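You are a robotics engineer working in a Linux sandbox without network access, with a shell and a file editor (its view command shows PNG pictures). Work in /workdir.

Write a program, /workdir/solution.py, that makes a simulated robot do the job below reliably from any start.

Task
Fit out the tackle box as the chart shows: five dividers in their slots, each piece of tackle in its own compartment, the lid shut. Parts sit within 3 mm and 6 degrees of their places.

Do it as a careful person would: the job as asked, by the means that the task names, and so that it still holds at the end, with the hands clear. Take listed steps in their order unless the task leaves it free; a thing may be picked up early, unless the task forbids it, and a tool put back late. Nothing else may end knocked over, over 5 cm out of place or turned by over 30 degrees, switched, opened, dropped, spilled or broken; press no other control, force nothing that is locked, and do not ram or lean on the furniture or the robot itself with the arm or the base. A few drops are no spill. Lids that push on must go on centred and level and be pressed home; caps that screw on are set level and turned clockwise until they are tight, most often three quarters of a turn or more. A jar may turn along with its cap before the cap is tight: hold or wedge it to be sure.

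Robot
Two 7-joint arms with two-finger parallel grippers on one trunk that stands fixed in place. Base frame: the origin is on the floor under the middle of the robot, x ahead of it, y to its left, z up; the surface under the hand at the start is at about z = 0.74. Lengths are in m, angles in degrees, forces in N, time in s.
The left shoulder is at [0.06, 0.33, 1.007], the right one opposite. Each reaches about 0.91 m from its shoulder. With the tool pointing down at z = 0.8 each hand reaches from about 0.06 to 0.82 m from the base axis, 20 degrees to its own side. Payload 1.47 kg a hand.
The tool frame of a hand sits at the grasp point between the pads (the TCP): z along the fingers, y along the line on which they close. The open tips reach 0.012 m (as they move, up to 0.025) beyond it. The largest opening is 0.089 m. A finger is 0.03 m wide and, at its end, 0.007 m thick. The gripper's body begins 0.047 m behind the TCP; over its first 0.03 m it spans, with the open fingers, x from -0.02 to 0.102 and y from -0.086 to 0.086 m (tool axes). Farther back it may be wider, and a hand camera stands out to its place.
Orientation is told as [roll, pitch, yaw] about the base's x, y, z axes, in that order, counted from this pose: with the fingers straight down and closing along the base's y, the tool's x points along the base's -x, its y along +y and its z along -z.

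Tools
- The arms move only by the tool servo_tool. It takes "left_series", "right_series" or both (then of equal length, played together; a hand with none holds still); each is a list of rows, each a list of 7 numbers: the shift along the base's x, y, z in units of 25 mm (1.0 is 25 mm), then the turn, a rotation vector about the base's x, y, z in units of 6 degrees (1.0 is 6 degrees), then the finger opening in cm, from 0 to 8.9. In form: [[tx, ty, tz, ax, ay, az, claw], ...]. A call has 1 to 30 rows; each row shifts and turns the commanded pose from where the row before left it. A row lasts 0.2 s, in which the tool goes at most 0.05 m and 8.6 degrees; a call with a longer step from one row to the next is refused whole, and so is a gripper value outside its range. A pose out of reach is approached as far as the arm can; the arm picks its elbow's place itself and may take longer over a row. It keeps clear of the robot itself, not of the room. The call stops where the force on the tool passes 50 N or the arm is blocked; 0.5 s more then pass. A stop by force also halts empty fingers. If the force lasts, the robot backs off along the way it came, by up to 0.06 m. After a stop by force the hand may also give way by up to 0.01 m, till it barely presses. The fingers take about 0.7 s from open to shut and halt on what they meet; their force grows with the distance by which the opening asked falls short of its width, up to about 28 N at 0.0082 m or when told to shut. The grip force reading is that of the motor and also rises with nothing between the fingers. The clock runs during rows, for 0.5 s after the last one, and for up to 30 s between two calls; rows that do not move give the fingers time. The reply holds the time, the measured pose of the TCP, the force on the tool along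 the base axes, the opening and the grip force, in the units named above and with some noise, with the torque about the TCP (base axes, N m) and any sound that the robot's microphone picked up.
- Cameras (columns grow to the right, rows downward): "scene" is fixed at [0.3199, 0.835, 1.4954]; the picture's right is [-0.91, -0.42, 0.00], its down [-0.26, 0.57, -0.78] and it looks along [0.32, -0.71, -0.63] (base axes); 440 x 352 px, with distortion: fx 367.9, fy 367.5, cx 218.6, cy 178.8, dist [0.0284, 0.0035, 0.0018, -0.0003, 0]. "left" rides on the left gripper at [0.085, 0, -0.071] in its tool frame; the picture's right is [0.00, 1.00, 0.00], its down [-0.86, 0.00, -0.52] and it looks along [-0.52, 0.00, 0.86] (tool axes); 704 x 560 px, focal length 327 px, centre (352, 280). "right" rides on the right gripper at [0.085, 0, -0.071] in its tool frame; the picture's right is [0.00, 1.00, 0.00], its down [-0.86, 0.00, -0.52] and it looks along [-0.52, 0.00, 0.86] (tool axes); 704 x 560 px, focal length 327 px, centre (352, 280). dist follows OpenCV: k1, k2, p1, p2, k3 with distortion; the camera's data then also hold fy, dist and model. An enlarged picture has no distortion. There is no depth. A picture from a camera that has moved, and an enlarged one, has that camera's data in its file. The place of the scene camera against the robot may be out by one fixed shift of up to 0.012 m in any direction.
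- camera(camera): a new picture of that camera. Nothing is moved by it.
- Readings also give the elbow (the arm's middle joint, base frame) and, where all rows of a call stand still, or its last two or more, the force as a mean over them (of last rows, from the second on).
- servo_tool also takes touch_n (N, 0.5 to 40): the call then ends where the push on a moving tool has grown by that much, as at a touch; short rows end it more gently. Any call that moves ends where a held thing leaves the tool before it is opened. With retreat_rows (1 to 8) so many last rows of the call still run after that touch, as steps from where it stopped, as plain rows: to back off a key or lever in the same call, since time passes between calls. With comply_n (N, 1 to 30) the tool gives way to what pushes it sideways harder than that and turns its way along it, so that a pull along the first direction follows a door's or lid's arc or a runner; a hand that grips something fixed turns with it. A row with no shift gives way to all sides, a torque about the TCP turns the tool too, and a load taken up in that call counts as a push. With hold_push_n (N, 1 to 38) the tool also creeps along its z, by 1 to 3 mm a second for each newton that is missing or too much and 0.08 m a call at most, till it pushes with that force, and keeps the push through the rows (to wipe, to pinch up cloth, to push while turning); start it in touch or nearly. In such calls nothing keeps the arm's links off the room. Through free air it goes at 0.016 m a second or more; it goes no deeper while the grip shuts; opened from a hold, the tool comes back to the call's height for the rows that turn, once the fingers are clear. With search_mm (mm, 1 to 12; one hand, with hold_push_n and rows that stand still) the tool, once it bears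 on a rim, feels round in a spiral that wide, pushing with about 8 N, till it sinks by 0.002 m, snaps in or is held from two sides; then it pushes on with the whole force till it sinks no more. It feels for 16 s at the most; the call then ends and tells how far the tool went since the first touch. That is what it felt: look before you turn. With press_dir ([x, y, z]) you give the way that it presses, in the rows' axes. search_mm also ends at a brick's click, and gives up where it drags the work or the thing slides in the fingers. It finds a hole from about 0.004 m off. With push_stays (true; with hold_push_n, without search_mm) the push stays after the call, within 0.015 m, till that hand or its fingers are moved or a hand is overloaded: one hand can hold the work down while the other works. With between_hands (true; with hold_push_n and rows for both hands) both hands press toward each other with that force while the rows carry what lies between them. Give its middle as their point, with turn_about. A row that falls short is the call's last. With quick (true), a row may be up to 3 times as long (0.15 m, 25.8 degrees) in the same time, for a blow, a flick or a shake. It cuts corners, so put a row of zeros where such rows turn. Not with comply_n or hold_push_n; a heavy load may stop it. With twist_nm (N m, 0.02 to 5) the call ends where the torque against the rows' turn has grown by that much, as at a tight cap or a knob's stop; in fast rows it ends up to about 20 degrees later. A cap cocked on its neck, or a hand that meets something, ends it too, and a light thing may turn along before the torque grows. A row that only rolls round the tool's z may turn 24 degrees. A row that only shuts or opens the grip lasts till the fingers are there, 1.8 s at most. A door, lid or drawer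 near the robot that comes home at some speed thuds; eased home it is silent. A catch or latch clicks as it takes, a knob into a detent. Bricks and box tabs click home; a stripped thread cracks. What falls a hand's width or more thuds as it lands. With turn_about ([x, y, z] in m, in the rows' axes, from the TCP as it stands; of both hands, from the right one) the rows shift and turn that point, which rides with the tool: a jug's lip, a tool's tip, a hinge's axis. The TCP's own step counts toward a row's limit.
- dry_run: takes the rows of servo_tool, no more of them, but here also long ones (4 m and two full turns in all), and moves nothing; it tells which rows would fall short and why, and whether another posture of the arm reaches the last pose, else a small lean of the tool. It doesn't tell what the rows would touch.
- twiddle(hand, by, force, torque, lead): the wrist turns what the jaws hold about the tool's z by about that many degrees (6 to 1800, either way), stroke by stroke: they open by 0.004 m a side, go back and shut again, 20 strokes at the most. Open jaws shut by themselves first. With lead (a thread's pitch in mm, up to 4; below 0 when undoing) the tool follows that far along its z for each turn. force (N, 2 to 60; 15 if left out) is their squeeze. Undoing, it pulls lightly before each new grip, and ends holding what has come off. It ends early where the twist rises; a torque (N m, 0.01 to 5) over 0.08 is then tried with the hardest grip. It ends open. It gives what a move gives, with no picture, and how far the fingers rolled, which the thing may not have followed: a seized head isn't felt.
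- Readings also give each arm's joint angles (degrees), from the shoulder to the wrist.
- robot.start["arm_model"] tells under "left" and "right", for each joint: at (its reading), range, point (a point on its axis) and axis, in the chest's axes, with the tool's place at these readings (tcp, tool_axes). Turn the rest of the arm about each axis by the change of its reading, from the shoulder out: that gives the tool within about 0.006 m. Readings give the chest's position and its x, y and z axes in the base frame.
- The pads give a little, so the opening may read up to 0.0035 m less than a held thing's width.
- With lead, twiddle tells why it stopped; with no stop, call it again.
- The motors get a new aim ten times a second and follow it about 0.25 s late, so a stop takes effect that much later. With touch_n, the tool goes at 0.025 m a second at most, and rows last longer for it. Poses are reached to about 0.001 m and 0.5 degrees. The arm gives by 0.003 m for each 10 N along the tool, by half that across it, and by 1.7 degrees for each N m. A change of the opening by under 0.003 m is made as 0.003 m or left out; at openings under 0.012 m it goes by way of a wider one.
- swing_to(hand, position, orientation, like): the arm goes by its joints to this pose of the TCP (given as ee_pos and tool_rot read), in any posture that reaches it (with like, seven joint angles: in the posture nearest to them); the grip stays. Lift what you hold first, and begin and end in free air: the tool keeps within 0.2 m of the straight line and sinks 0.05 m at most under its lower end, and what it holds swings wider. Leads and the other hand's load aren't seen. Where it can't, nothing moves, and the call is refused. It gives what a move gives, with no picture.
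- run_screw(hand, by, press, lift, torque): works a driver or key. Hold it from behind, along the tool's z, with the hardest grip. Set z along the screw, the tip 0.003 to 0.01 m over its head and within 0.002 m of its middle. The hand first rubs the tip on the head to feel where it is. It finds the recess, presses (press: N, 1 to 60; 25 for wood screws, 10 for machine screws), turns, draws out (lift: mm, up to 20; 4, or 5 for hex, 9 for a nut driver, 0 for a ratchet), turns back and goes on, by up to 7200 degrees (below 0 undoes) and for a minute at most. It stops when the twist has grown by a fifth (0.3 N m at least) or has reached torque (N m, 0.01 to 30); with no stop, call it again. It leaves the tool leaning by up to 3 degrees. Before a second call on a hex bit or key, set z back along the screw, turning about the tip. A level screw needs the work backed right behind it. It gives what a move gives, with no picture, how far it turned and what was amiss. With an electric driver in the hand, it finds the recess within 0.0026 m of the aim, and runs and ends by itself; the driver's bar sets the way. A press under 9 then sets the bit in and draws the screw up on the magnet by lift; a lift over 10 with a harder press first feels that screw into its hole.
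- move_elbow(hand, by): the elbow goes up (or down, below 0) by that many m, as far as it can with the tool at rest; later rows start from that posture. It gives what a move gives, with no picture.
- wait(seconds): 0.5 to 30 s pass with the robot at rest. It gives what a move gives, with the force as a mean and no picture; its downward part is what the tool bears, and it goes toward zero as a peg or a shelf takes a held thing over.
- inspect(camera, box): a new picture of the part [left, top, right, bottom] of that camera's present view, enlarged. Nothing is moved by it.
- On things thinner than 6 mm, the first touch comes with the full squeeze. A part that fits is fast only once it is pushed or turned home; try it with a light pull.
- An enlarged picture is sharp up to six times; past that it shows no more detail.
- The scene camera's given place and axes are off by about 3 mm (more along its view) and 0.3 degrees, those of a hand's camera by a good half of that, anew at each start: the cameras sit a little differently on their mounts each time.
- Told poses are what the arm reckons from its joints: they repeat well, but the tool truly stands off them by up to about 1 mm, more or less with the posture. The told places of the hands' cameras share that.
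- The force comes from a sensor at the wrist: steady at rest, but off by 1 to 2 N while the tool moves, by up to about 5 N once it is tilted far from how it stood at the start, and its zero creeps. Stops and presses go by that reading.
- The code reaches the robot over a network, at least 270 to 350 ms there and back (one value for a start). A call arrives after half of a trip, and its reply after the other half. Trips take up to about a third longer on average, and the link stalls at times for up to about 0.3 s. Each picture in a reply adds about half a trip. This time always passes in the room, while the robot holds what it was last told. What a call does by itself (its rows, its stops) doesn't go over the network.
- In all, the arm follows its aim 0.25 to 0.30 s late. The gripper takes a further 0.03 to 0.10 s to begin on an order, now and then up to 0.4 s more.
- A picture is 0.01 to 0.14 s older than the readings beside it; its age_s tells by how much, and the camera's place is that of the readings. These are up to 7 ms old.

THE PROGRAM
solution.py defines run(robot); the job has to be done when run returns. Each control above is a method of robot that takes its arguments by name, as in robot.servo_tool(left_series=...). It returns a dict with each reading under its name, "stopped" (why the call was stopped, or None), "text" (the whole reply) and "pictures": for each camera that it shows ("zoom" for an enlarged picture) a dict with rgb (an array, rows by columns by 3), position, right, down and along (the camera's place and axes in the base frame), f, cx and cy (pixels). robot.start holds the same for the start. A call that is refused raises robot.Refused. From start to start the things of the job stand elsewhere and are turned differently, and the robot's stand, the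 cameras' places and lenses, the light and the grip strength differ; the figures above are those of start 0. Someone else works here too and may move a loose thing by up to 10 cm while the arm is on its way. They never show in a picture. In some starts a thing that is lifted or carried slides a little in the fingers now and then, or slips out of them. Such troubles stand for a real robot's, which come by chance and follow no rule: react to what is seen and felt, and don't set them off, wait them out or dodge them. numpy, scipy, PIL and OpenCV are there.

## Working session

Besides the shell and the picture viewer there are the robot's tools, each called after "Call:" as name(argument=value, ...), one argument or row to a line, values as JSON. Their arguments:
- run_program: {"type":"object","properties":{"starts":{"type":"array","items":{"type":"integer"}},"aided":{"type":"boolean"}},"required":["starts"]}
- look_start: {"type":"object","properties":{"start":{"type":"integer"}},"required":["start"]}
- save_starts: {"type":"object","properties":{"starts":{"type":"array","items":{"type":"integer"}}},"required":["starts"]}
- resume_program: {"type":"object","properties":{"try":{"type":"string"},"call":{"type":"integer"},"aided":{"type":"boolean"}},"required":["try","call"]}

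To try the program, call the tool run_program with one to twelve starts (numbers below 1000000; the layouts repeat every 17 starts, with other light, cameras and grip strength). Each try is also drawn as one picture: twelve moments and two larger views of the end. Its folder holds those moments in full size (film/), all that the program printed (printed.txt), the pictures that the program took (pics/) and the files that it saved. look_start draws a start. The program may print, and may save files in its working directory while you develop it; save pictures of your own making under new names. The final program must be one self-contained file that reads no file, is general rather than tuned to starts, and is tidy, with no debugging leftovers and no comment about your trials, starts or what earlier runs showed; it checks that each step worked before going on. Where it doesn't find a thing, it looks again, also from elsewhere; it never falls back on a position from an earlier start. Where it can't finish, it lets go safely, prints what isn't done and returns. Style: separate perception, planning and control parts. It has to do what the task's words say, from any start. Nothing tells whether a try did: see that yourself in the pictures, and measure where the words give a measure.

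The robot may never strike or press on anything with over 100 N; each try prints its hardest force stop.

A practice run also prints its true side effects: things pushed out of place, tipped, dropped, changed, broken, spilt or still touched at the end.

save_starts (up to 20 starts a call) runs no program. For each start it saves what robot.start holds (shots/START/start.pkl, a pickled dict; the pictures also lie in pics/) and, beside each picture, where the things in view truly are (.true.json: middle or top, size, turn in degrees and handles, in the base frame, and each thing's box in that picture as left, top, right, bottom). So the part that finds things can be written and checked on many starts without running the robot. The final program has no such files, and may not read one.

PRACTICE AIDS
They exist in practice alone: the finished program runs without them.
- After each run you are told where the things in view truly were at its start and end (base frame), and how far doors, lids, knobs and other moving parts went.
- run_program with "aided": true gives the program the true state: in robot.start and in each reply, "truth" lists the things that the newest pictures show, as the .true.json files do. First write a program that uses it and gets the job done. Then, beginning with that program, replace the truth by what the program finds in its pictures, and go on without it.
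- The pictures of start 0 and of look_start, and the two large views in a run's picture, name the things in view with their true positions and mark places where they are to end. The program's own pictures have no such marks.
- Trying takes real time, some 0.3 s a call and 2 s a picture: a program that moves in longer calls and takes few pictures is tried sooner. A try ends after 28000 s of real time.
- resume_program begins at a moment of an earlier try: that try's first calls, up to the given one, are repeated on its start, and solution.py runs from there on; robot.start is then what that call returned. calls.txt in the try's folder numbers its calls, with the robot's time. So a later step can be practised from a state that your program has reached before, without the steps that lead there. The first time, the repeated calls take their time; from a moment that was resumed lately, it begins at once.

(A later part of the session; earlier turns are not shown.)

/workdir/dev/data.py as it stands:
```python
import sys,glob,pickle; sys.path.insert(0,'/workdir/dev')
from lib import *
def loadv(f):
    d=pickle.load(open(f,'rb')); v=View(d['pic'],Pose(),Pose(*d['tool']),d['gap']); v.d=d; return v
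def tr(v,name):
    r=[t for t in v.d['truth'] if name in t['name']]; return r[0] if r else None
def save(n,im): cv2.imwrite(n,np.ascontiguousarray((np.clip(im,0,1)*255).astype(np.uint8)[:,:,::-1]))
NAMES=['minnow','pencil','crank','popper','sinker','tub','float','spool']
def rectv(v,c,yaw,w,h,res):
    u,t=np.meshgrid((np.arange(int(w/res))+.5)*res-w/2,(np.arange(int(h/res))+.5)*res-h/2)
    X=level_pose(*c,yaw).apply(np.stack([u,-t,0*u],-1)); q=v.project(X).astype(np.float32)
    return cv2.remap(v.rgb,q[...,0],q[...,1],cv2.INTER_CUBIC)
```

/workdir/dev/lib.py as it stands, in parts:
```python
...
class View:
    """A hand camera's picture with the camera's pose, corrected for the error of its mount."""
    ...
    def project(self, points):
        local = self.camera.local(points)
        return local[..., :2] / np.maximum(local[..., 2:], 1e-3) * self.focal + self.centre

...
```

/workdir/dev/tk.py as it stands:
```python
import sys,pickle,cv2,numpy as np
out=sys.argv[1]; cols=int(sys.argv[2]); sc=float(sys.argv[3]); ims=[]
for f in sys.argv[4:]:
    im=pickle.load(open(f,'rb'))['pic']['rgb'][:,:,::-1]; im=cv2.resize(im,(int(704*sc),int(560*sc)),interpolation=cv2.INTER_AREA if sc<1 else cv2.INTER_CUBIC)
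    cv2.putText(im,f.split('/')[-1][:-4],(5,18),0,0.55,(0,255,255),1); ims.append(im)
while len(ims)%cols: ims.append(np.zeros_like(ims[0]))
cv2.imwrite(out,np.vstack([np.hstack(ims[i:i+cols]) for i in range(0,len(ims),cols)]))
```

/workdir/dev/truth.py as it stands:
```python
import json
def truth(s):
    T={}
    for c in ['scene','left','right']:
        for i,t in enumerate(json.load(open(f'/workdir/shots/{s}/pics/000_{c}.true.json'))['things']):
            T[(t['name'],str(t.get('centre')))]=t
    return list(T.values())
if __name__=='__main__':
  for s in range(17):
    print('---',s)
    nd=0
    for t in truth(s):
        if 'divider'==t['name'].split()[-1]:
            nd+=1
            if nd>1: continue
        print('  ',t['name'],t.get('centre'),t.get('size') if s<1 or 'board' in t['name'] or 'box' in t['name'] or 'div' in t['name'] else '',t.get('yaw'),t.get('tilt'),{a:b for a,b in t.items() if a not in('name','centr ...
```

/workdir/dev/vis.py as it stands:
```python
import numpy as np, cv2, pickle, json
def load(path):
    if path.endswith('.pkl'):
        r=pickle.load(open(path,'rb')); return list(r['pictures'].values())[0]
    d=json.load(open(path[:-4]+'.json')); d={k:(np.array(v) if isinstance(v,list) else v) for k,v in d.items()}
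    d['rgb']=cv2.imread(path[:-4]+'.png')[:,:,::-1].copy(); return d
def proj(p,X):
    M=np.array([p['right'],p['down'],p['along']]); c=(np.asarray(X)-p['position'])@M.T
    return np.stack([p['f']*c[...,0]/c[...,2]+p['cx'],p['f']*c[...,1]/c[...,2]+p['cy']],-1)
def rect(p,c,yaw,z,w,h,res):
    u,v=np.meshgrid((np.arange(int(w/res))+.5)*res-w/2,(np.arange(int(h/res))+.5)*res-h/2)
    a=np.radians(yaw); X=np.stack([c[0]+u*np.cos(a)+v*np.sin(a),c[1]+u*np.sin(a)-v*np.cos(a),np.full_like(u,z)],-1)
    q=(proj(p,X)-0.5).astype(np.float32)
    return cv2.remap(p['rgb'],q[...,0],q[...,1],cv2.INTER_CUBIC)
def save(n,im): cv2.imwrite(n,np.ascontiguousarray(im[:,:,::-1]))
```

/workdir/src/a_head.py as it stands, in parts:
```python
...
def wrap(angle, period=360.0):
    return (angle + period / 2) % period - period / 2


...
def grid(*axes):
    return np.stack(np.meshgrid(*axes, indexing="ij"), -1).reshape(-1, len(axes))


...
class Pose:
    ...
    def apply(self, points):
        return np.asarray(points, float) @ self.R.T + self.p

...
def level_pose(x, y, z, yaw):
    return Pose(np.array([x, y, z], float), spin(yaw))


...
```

View /workdir/dev/a.png

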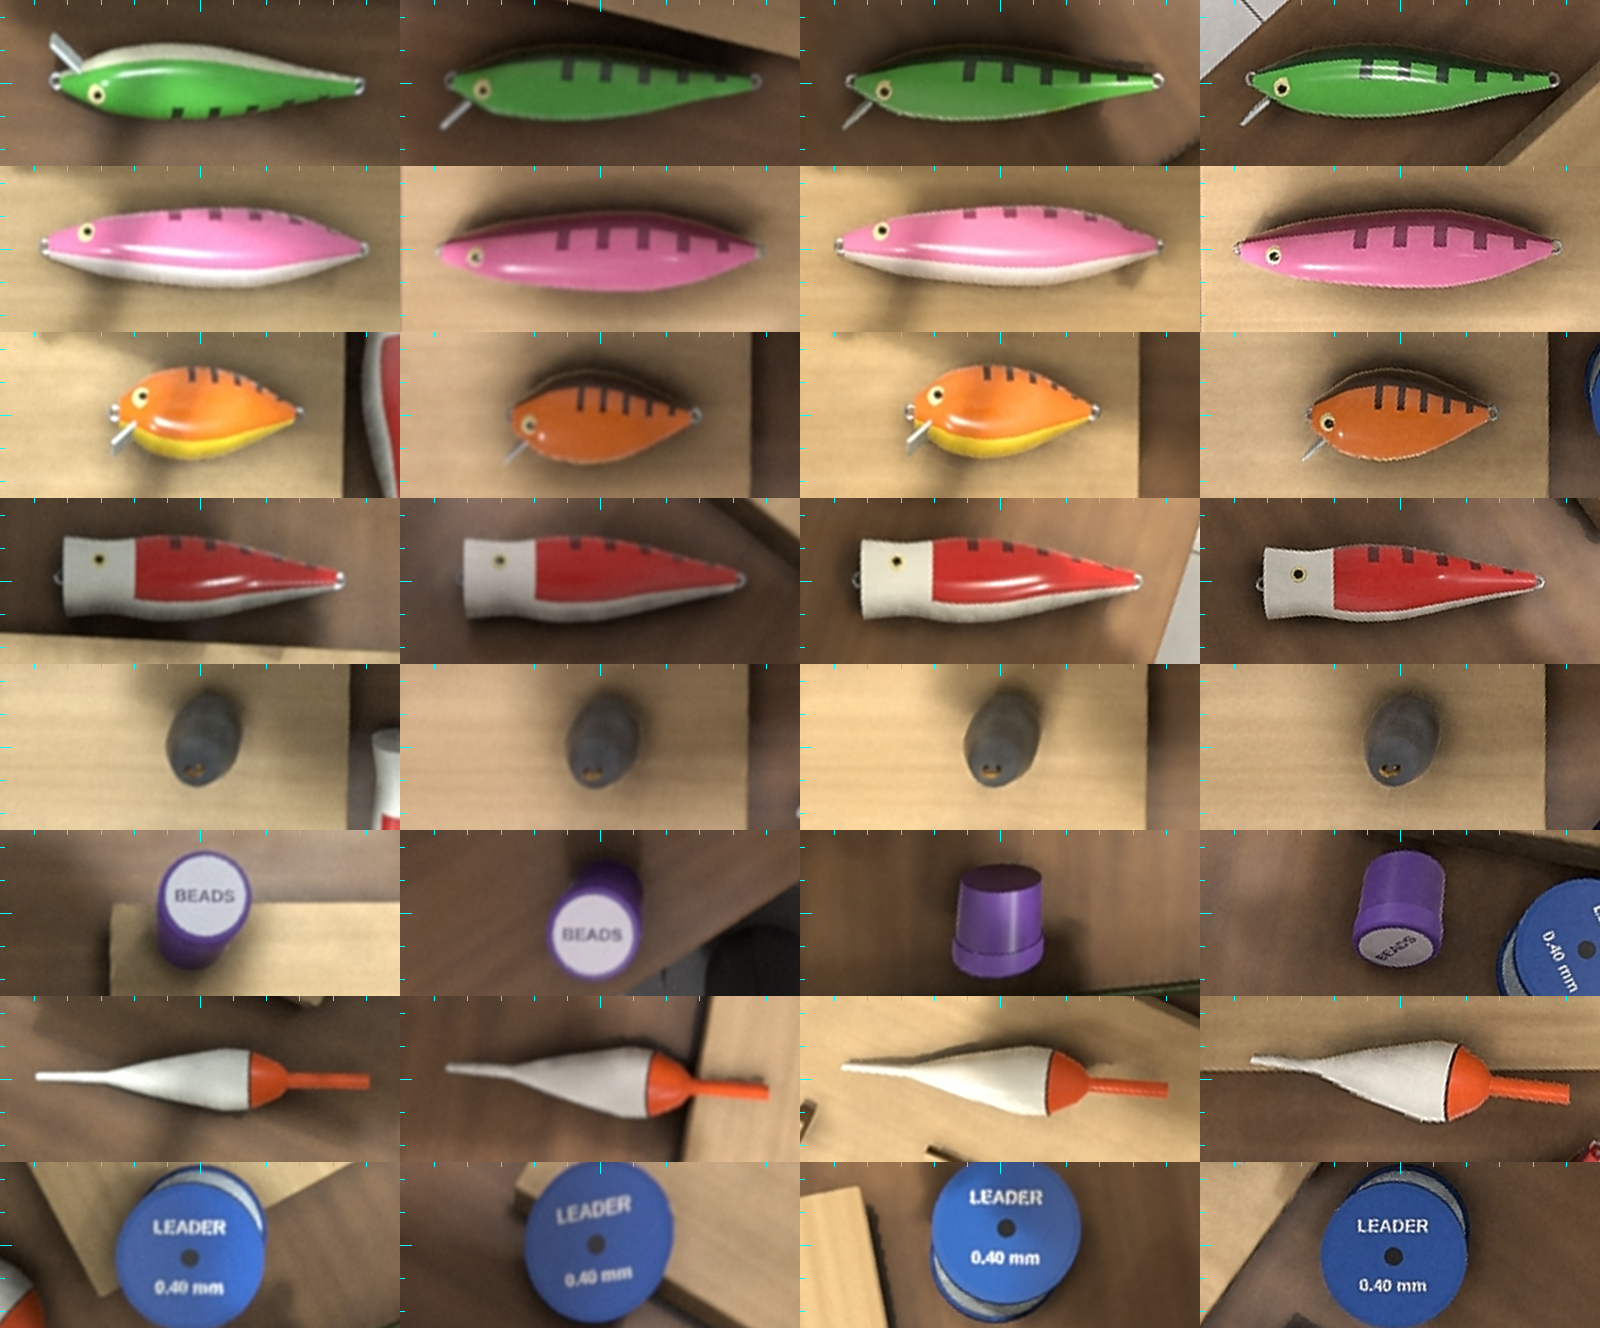

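```bash
cd /workdir; cat > dev/wb.py <<'E'
import sys; sys.path.insert(0,'dev')
from data import *
from vis import load
from truth import truth
import collections
def white_of(rgb):
    rgb=cv2.GaussianBlur(rgb.astype(np.float32)/255,(0,0),1.5).reshape(-1,3); hi=rgb.max(1); lo=rgb.min(1)
    w=np.median(rgb[(hi>0.35)&(hi<0.95)&(lo>0.78*hi)],0); return w/w.mean()
for s in (0,1,4,6):
    print(s,'start',white_of(load(f'shots/{s}/pics/000_right.png')['rgb']).round(3),[tuple(white_of(pickle.load(open(f'runs/007_start{s}/{n}.pkl','rb'))['pic']['rgb']).round(2).tolist()) for n in ('Rs0','Rs1','Rs2','float0')])
S=collections.defaultdict(list)
for s in range(17):
    for cam in ['left','right']:
        p=load(f'shots/{s}/pics/000_{cam}.png'); w=white_of(p['rgb']); p['rgb']=p['rgb']/w
        v=View(p)
        for t in truth(s):
            c=np.array(t['centre']); n=t['name']
            if 'lid' in n or 'board' in n or 'box' in n: continue
            F=level_pose(*c,t['yaw']); L={n:(0,0,0.003)}
            if 'float' in n: L={'float tip':(0.02,0,0.002),'float white':(0.006,0,0.002)}
            if 'popper' in n: L={n:(0,0,0.003),'popper white':(-0.034,0,0)}
            if 'spool' in n: L={n:(0.013,0,0.008)}
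            for k,o in L.items():
                q=v.project(F.apply(o))
                if 3<q[0]<700 and 3<q[1]<325:
                    i,j=int(round(q[1])),int(round(q[0])); S[k].append((wrap(v.hue[i,j]-60)+60,v.sat[i,j],v.val[i,j]))
        b=[t for t in truth(s) if t['name']=='tackle box'][0]
        X=np.pad(grid(np.linspace(-.16,-.1,6),np.linspace(-.1,.3,12)),((0,0),(0,1)))+[*b['centre'][:2],.74]
        q=v.project(X); q=q[(q[:,0]>3)&(q[:,0]<700)&(q[:,1]>3)&(q[:,1]<325)].astype(int)
        S['table']+=[(v.hue[j,i],v.sat[j,i],v.val[j,i]) for i,j in q]
        X=level_pose(*b['centre'][:2],.77,b['yaw']).apply(np.pad(grid(np.linspace(-.1,.1,9),np.linspace(-.07,.07,9)),((0,0),(0,1))))
        q=v.project(X); q=q[(q[:,0]>3)&(q[:,0]<700)&(q[:,1]>3)&(q[:,1]<325)].astype(int)
        S['box']+=[(v.hue[j,i],v.sat[j,i],v.val[j,i]) for i,j in q]
for k,v in S.items():
    v=np.array(v); P=[2,15,50,85,98]
    print(k,len(v),'H',np.percentile(v[:,0],P).round(),'S',np.percentile(v[:,1],P).round(2),'V',np.percentile(v[:,2],P).round(2))
E
python3 dev/wb.py; python3 dev/tk.py dev/a.png 3 0.7 runs/007_start6/{Rs0,Rs1,Rs2,Ls1,Ls2,div2}.pkl
```

```text
0 start [0.99  1.012 0.998] [(0.9900000095367432, 1.0099999904632568, 1.0), (0.9900000095367432, 1.0099999904632568, 1.0), (0.9900000095367432, 1.0099999904632568, 0.9900000095367432), (1.0499999523162842, 1.0099999904632568, 0.9399999976158142)]
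1 start [1.026 0.992 0.983] [(1.0299999713897705, 0.9900000095367432, 0.9800000190734863), (1.0299999713897705, 0.9900000095367432, 0.9800000190734863), (1.0299999713897705, 0.9900000095367432, 0.9800000190734863), (1.090000033378601, 0.9800000190734863, 0.9300000071525574)]
4 start [1.065 1.018 0.917] [(1.0499999523162842, 1.0099999904632568, 0.9300000071525574), (1.059999942779541, 1.0099999904632568, 0.9300000071525574), (1.059999942779541, 1.0099999904632568, 0.9300000071525574), (1.0499999523162842, 1.0299999713897705, 0.9200000166893005)]
6 start [1.03  1.001 0.969] [(1.0199999809265137, 1.0, 0.9800000190734863), (1.0299999713897705, 1.0, 0.9700000286102295), (1.0299999713897705, 1.0, 0.9700000286102295), (1.0299999713897705, 1.0, 0.9700000286102295)]
green minnow lure 23 H [107. 111. 112. 115. 128.] S [0.25 0.38 0.54 0.57 0.58] V [0.43 0.55 0.73 0.81 0.93]
pink pencil lure 29 H [-47. -39. -28. -26. -25.] S [0.21 0.32 0.43 0.45 0.47] V [0.63 0.7  0.89 0.94 1.  ]
bell sinker 15 H [-82.  19. 205. 216. 222.] S [0.01 0.01 0.04 0.08 0.13] V [0.22 0.29 0.37 0.47 0.54]
table 1774 H [17. 24. 27. 28. 31.] S [0.21 0.34 0.4  0.45 0.49] V [0.24 0.35 0.46 0.54 0.65]
box 1817 H [ 85.  88.  91.  95. 114.] S [0.14 0.26 0.32 0.41 0.51] V [0.1  0.17 0.27 0.35 0.41]
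orange crank lure 21 H [22. 23. 25. 26. 28.] S [0.63 0.75 0.77 0.8  0.83] V [0.52 0.67 0.8  0.94 0.96]
red popper lure 14 H [-4.  1.  2.  2.  2.] S [0.47 0.57 0.72 0.74 0.75] V [0.54 0.69 0.77 0.89 0.95]
popper white 16 H [-76.  43. 139. 216. 227.] S [0.02 0.02 0.05 0.07 0.08] V [0.69 0.85 0.92 1.01 1.02]
purple bead tub 22 H [-115. -112.  -99.  234.  240.] S [0.02 0.07 0.11 0.5  0.54] V [0.48 0.64 0.82 0.96 1.03]
yellow divider 96 H [35. 36. 37. 38. 41.] S [0.67 0.78 0.87 0.91 0.94] V [0.26 0.3  0.37 0.5  0.83]
blue leader spool 15 H [213. 218. 221. 221. 223.] S [0.16 0.65 0.69 0.73 0.73] V [0.48 0.56 0.74 0.87 0.9 ]
float tip 13 H [ 6. 13. 15. 16. 17.] S [0.25 0.38 0.77 0.8  0.82] V [0.5  0.61 0.75 0.85 0.96]
float white 14 H [-83. -23.  84. 202. 213.] S [0.01 0.01 0.02 0.05 0.06] V [0.56 0.7  0.85 0.91 0.97]
```

View /workdir/dev/a.png

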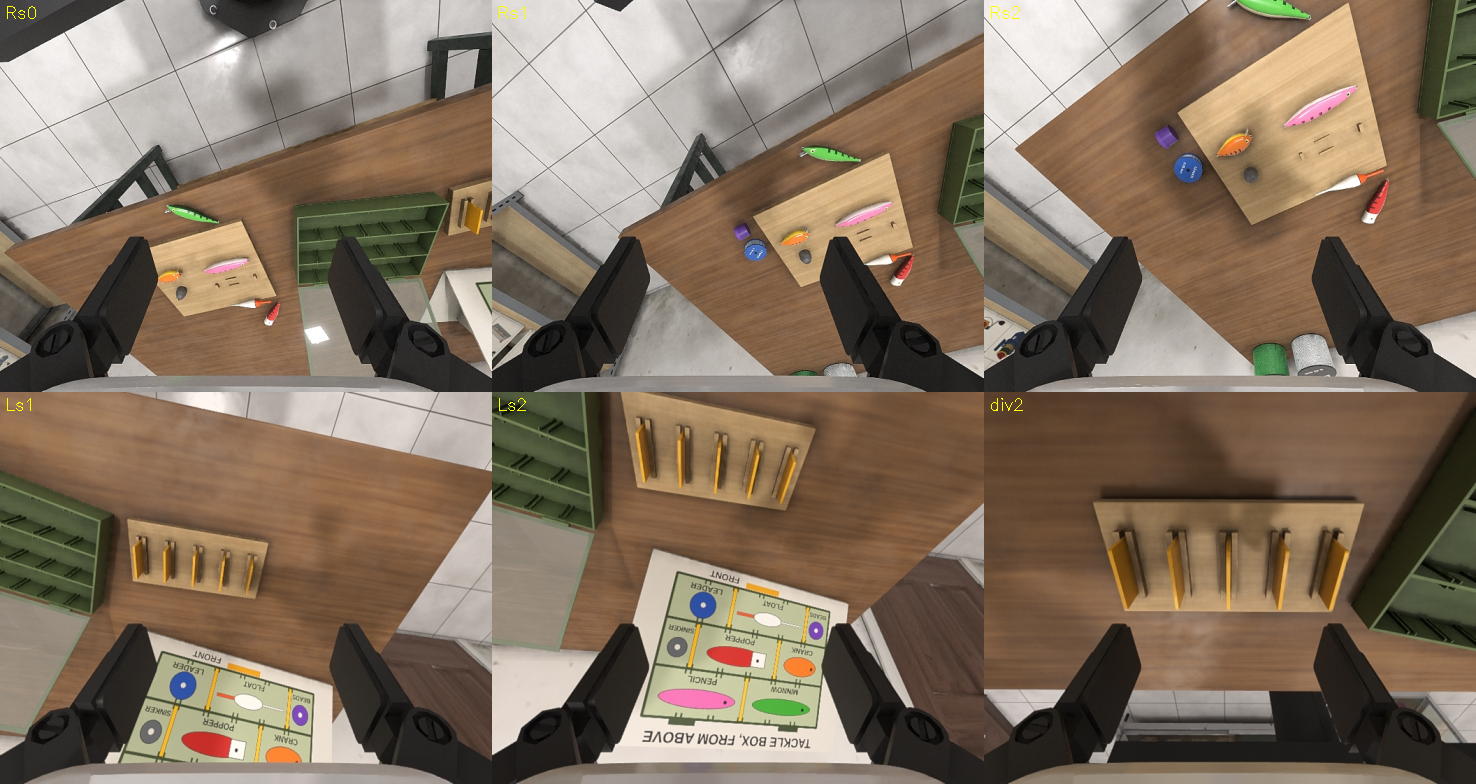

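```bash
cd /workdir; ls; ls src dev runs; wc -l src/*.py; cat src/a_head.py src/b_models.py src/c_view.py
```

```text
dev
pics
runs
shots
solution.py
src
start0
dev:
a.png
b.png
ba0.py
base.py
build.sh
c.png
colstat.py
data.py
e1.py
e2.py
e3.py
e4.py
lib.py
m_left0.png
m_left1.png
m_right0.png
m_right1.png
m_scene0.png
m_scene1.png
mont.py
t_box.py
tile.py
tk.py
truth.py
util.py
vis.py
wb.py

runs:
002_start1
003_start5
004_start5
005_start2
006_start10
007_start0
007_start1
007_start4
007_start6

src:
a_head.py
b_models.py
c_view.py
d_box.py
j_plan.py
m_control.py
  104 src/a_head.py
   98 src/b_models.py
   42 src/c_view.py
  117 src/d_box.py
   66 src/j_plan.py
  101 src/m_control.py
  528 total
"""Fits out a tackle box as its chart shows: dividers, then tackle, then the lid.

The file has five parts: geometry, the models of the things, perception, planning, control, and the job itself.
Lengths are in metres and angles in degrees.
"""
from dataclasses import dataclass, field, replace
from functools import lru_cache

import cv2
import numpy as np
from scipy import ndimage
from scipy.optimize import least_squares
from scipy.spatial.transform import Rotation

# ======================================================================================================================
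# Geometry
# ======================================================================================================================

UP = np.array([0.0, 0.0, 1.0])
FINGERS_DOWN = np.diag([-1.0, 1.0, -1.0])


def turn(vector):
    """The rotation matrix of a rotation vector."""
    return Rotation.from_rotvec(vector, degrees=True).as_matrix()


def turn_vector(matrix):
    return Rotation.from_matrix(matrix).as_rotvec(degrees=True)


def spin(yaw):
    return turn(UP * yaw)


def unit(vector):
    return np.asarray(vector, float) / np.linalg.norm(vector)


def wrap(angle, period=360.0):
    return (angle + period / 2) % period - period / 2


def heading(vector):
    return float(np.degrees(np.arctan2(vector[1], vector[0])))


def swing(source, target):
    """The shortest rotation vector that takes one direction to another."""
    axis = np.cross(source, target)
    sine = np.linalg.norm(axis)
    return axis / max(sine, 1e-12) * np.degrees(np.arctan2(sine, np.dot(source, target)))


def grid(*axes):
    return np.stack(np.meshgrid(*axes, indexing="ij"), -1).reshape(-1, len(axes))


@dataclass(frozen=True, eq=False)
class Pose:
    """A frame: its origin p and the matrix R whose columns are its axes."""
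    p: np.ndarray = field(default_factory=lambda: np.zeros(3))
    R: np.ndarray = field(default_factory=lambda: np.eye(3))

    def __matmul__(self, other):
        return Pose(self.p + self.R @ other.p, self.R @ other.R)

    def inverse(self):
        return Pose(-self.R.T @ self.p, self.R.T)

    def apply(self, points):
        return np.asarray(points, float) @ self.R.T + self.p

    def local(self, points):
        return (np.asarray(points, float) - self.p) @ self.R

    def shifted(self, vector):
        return Pose(self.p + vector, self.R)

    def raised(self, height):
        return self.shifted(UP * height)

    def at_height(self, z):
        return self.raised(z - self.p[2])

    @property
    def yaw(self):
        return heading(self.R[:, 0])


def level_pose(x, y, z, yaw):
    return Pose(np.array([x, y, z], float), spin(yaw))


def tool_pose(position, yaw=0.0, pitch=0.0, roll=0.0):
    """A tool pose with the fingers down; a positive pitch swings the finger tips toward the hand camera's side."""
    return Pose(np.array(position, float), spin(yaw) @ turn([0, pitch, 0]) @ turn([roll, 0, 0]) @ FINGERS_DOWN)


def lean_and_yaw(matrix):
    """Splits a tool's orientation into a yaw of the upright tool and a lean (a rotation vector) after it."""
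    lean = swing(-UP, matrix[:, 2])
    return lean, heading((turn(-lean) @ matrix @ FINGERS_DOWN)[:, 0])


# ======================================================================================================================
# Models of the things and of the hand
# ======================================================================================================================

TABLE_Z = 0.74

# The box's frame lies in the middle of its rim, x toward the hinge and y to the left.
BOX_HALF = np.array([0.0825, 0.116])
BOX_HEIGHT = 0.036
WALL = 0.003
LANES, SLOTS = 3, 5
LANE_PITCH = (2 * BOX_HALF[0] - WALL) / LANES
SLOT_PITCH = 2 * (BOX_HALF[1] - WALL) / (SLOTS + 1)
RIM_Z = TABLE_Z + BOX_HEIGHT


def lane_x(lane):
    """Lanes count from the front."""
    return (lane - (LANES - 1) / 2) * LANE_PITCH


def slot_y(slot):
    """Slots count from 1 at the left; 0 and SLOTS + 1 are the end walls."""
    return ((SLOTS + 1) / 2 - slot) * SLOT_PITCH


CAMERA = Pose(np.array([0.085, 0.0, -0.071]), turn([0, -31.1, 0]) @ spin(90))


def tip_reach(gap):
    """How far the finger tips stand out beyond the TCP; they swing on links."""
    return float(np.sqrt(0.055 ** 2 - (gap / 2 - 0.009) ** 2)) - 0.0299


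@dataclass(frozen=True, eq=False)
class Block:
    """A cuboid: the pose of its middle and its half sizes."""
    pose: Pose
    half: np.ndarray

    @staticmethod
    def spanning(low, high, frame=Pose()):
        low, high = np.array(low, float), np.array(high, float)
        return Block(frame @ Pose((low + high) / 2), np.abs(high - low) / 2)

    def moved(self, frame):
        return Block(frame @ self.pose, self.half)

    def distance(self, points):
        excess = np.abs(self.pose.local(points)) - self.half
        return np.linalg.norm(np.maximum(excess, 0), axis=-1) + np.minimum(excess.max(-1), 0)

    def corners(self):
        return self.pose.apply(grid([-1, 1], [-1, 1], [-1, 1]) * self.half)

    def surface(self, spacing):
        points = grid(*(np.linspace(-1, 1, int(np.ceil(2 * half / spacing)) + 1) for half in self.half))
        return self.pose.apply(points[np.abs(points).max(1) > 0.999] * self.half)


def finger_blocks(gap):
    """The fingers in the tool frame: a plate with a narrower bar on its back."""
    tip, pad = tip_reach(gap), gap / 2
    return [Block.spanning((-width, side * (pad + inner), tip - low), (width, side * (pad + outer), tip - 0.044))
            for side in (-1, 1) for width, inner, outer, low in ((0.015, 0, 0.007, 0), (0.009, 0.007, 0.0135, 0.005))]


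def body_blocks(gap):
    """The rest of the hand in the tool frame: links, housing, wrist and camera."""
    tip, pad, elbow = tip_reach(gap), gap / 2, 0.054 + 0.37 * gap
    blocks = [Block.spanning((-0.027, -0.054, -0.045), (0.027, 0.054, -0.080)),
              Block.spanning((-0.057, -0.050, -0.080), (0.045, 0.050, -0.150)),
              Block.spanning((-0.050, -0.050, -0.150), (0.050, 0.050, -0.290)),
              Block.spanning((0.045, -0.016, -0.064), (0.104, 0.016, -0.125))]
    for side in (-1, 1):
        blocks += [Block.spanning((-0.015, side * pad, tip - 0.039), (0.015, side * (pad + 0.018), tip - 0.070)),
                   Block.spanning((-0.009, side * pad, tip - 0.049), (0.009, side * (pad + 0.028), tip - 0.070)),
                   Block.spanning((-0.008, side * pad, tip - 0.057), (0.008, side * (pad + 0.038), tip - 0.080)),
                   Block.spanning((-0.008, side * 0.04, tip - 0.066), (0.008, side * elbow, tip - 0.095))]
    return blocks


LID_OPEN = 125.0
HINGE = np.array([0.084, 0.0, 0.001])
LID_LENGTH, TAB_END = 0.167, 0.180


def lid_frame(box, angle):
    """The lid's frame: the origin on the hinge, the lid along -x."""
    return box @ Pose(HINGE, turn([0, angle, 0]))


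def lid_blocks(box, angle=LID_OPEN):
    frame = lid_frame(box, angle)
    return [Block.spanning((0, -BOX_HALF[1], -0.001), (-LID_LENGTH, BOX_HALF[1], 0.003), frame),
            Block.spanning((-LID_LENGTH, -0.02, -0.001), (-TAB_END, 0.02, 0.004), frame)]


# ======================================================================================================================
# Perception
# ======================================================================================================================

class View:
    """A hand camera's picture with the camera's pose, corrected for the error of its mount."""

    def __init__(self, picture, mount_error=Pose(), tool=None, gap=None):
        axes = np.column_stack([picture["right"], picture["down"], picture["along"]])
        self.told = Pose(np.array(picture["position"], float), Rotation.from_matrix(axes).as_matrix())
        self.camera = self.told @ mount_error
        self.focal = float(picture["f"])
        self.centre = np.array([picture["cx"], picture["cy"]], float) - 0.5
        self.rgb = np.asarray(picture["rgb"], np.float32) / 255
        self.hue, self.sat, self.val = cv2.split(cv2.cvtColor(cv2.GaussianBlur(self.rgb, (0, 0), 0.8),
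                                                              cv2.COLOR_RGB2HSV))
        self.tool, self.gap = tool, gap

    def project(self, points):
        local = self.camera.local(points)
        return local[..., :2] / np.maximum(local[..., 2:], 1e-3) * self.focal + self.centre

    def rays(self, pixels):
        flat = (np.asarray(pixels, float) - self.centre) / self.focal
        return np.concatenate([flat, np.ones_like(flat[..., :1])], -1) @ self.camera.R.T

    def on_level(self, pixels, z):
        rays = self.rays(pixels)
        return self.camera.p + rays * (z - self.camera.p[2]) / np.minimum(rays[..., 2:], -1e-3)

    def sample(self, image, points, outside=0.0):
        """The image's values where the points appear."""
        pixels = self.project(points)
        return ndimage.map_coordinates(np.asarray(image, np.float32), [pixels[..., 1], pixels[..., 0]], order=1,
                                       cval=outside)

    def colour(self, hue, sat=(0, 1), val=(0, 1)):
        """The mask of pixels within the given ranges."""
        return (((self.hue - hue[0]) % 360 <= hue[1] - hue[0]) & (self.sat >= sat[0]) & (self.sat <= sat[1])
                & (self.val >= val[0]) & (self.val <= val[1]))
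```

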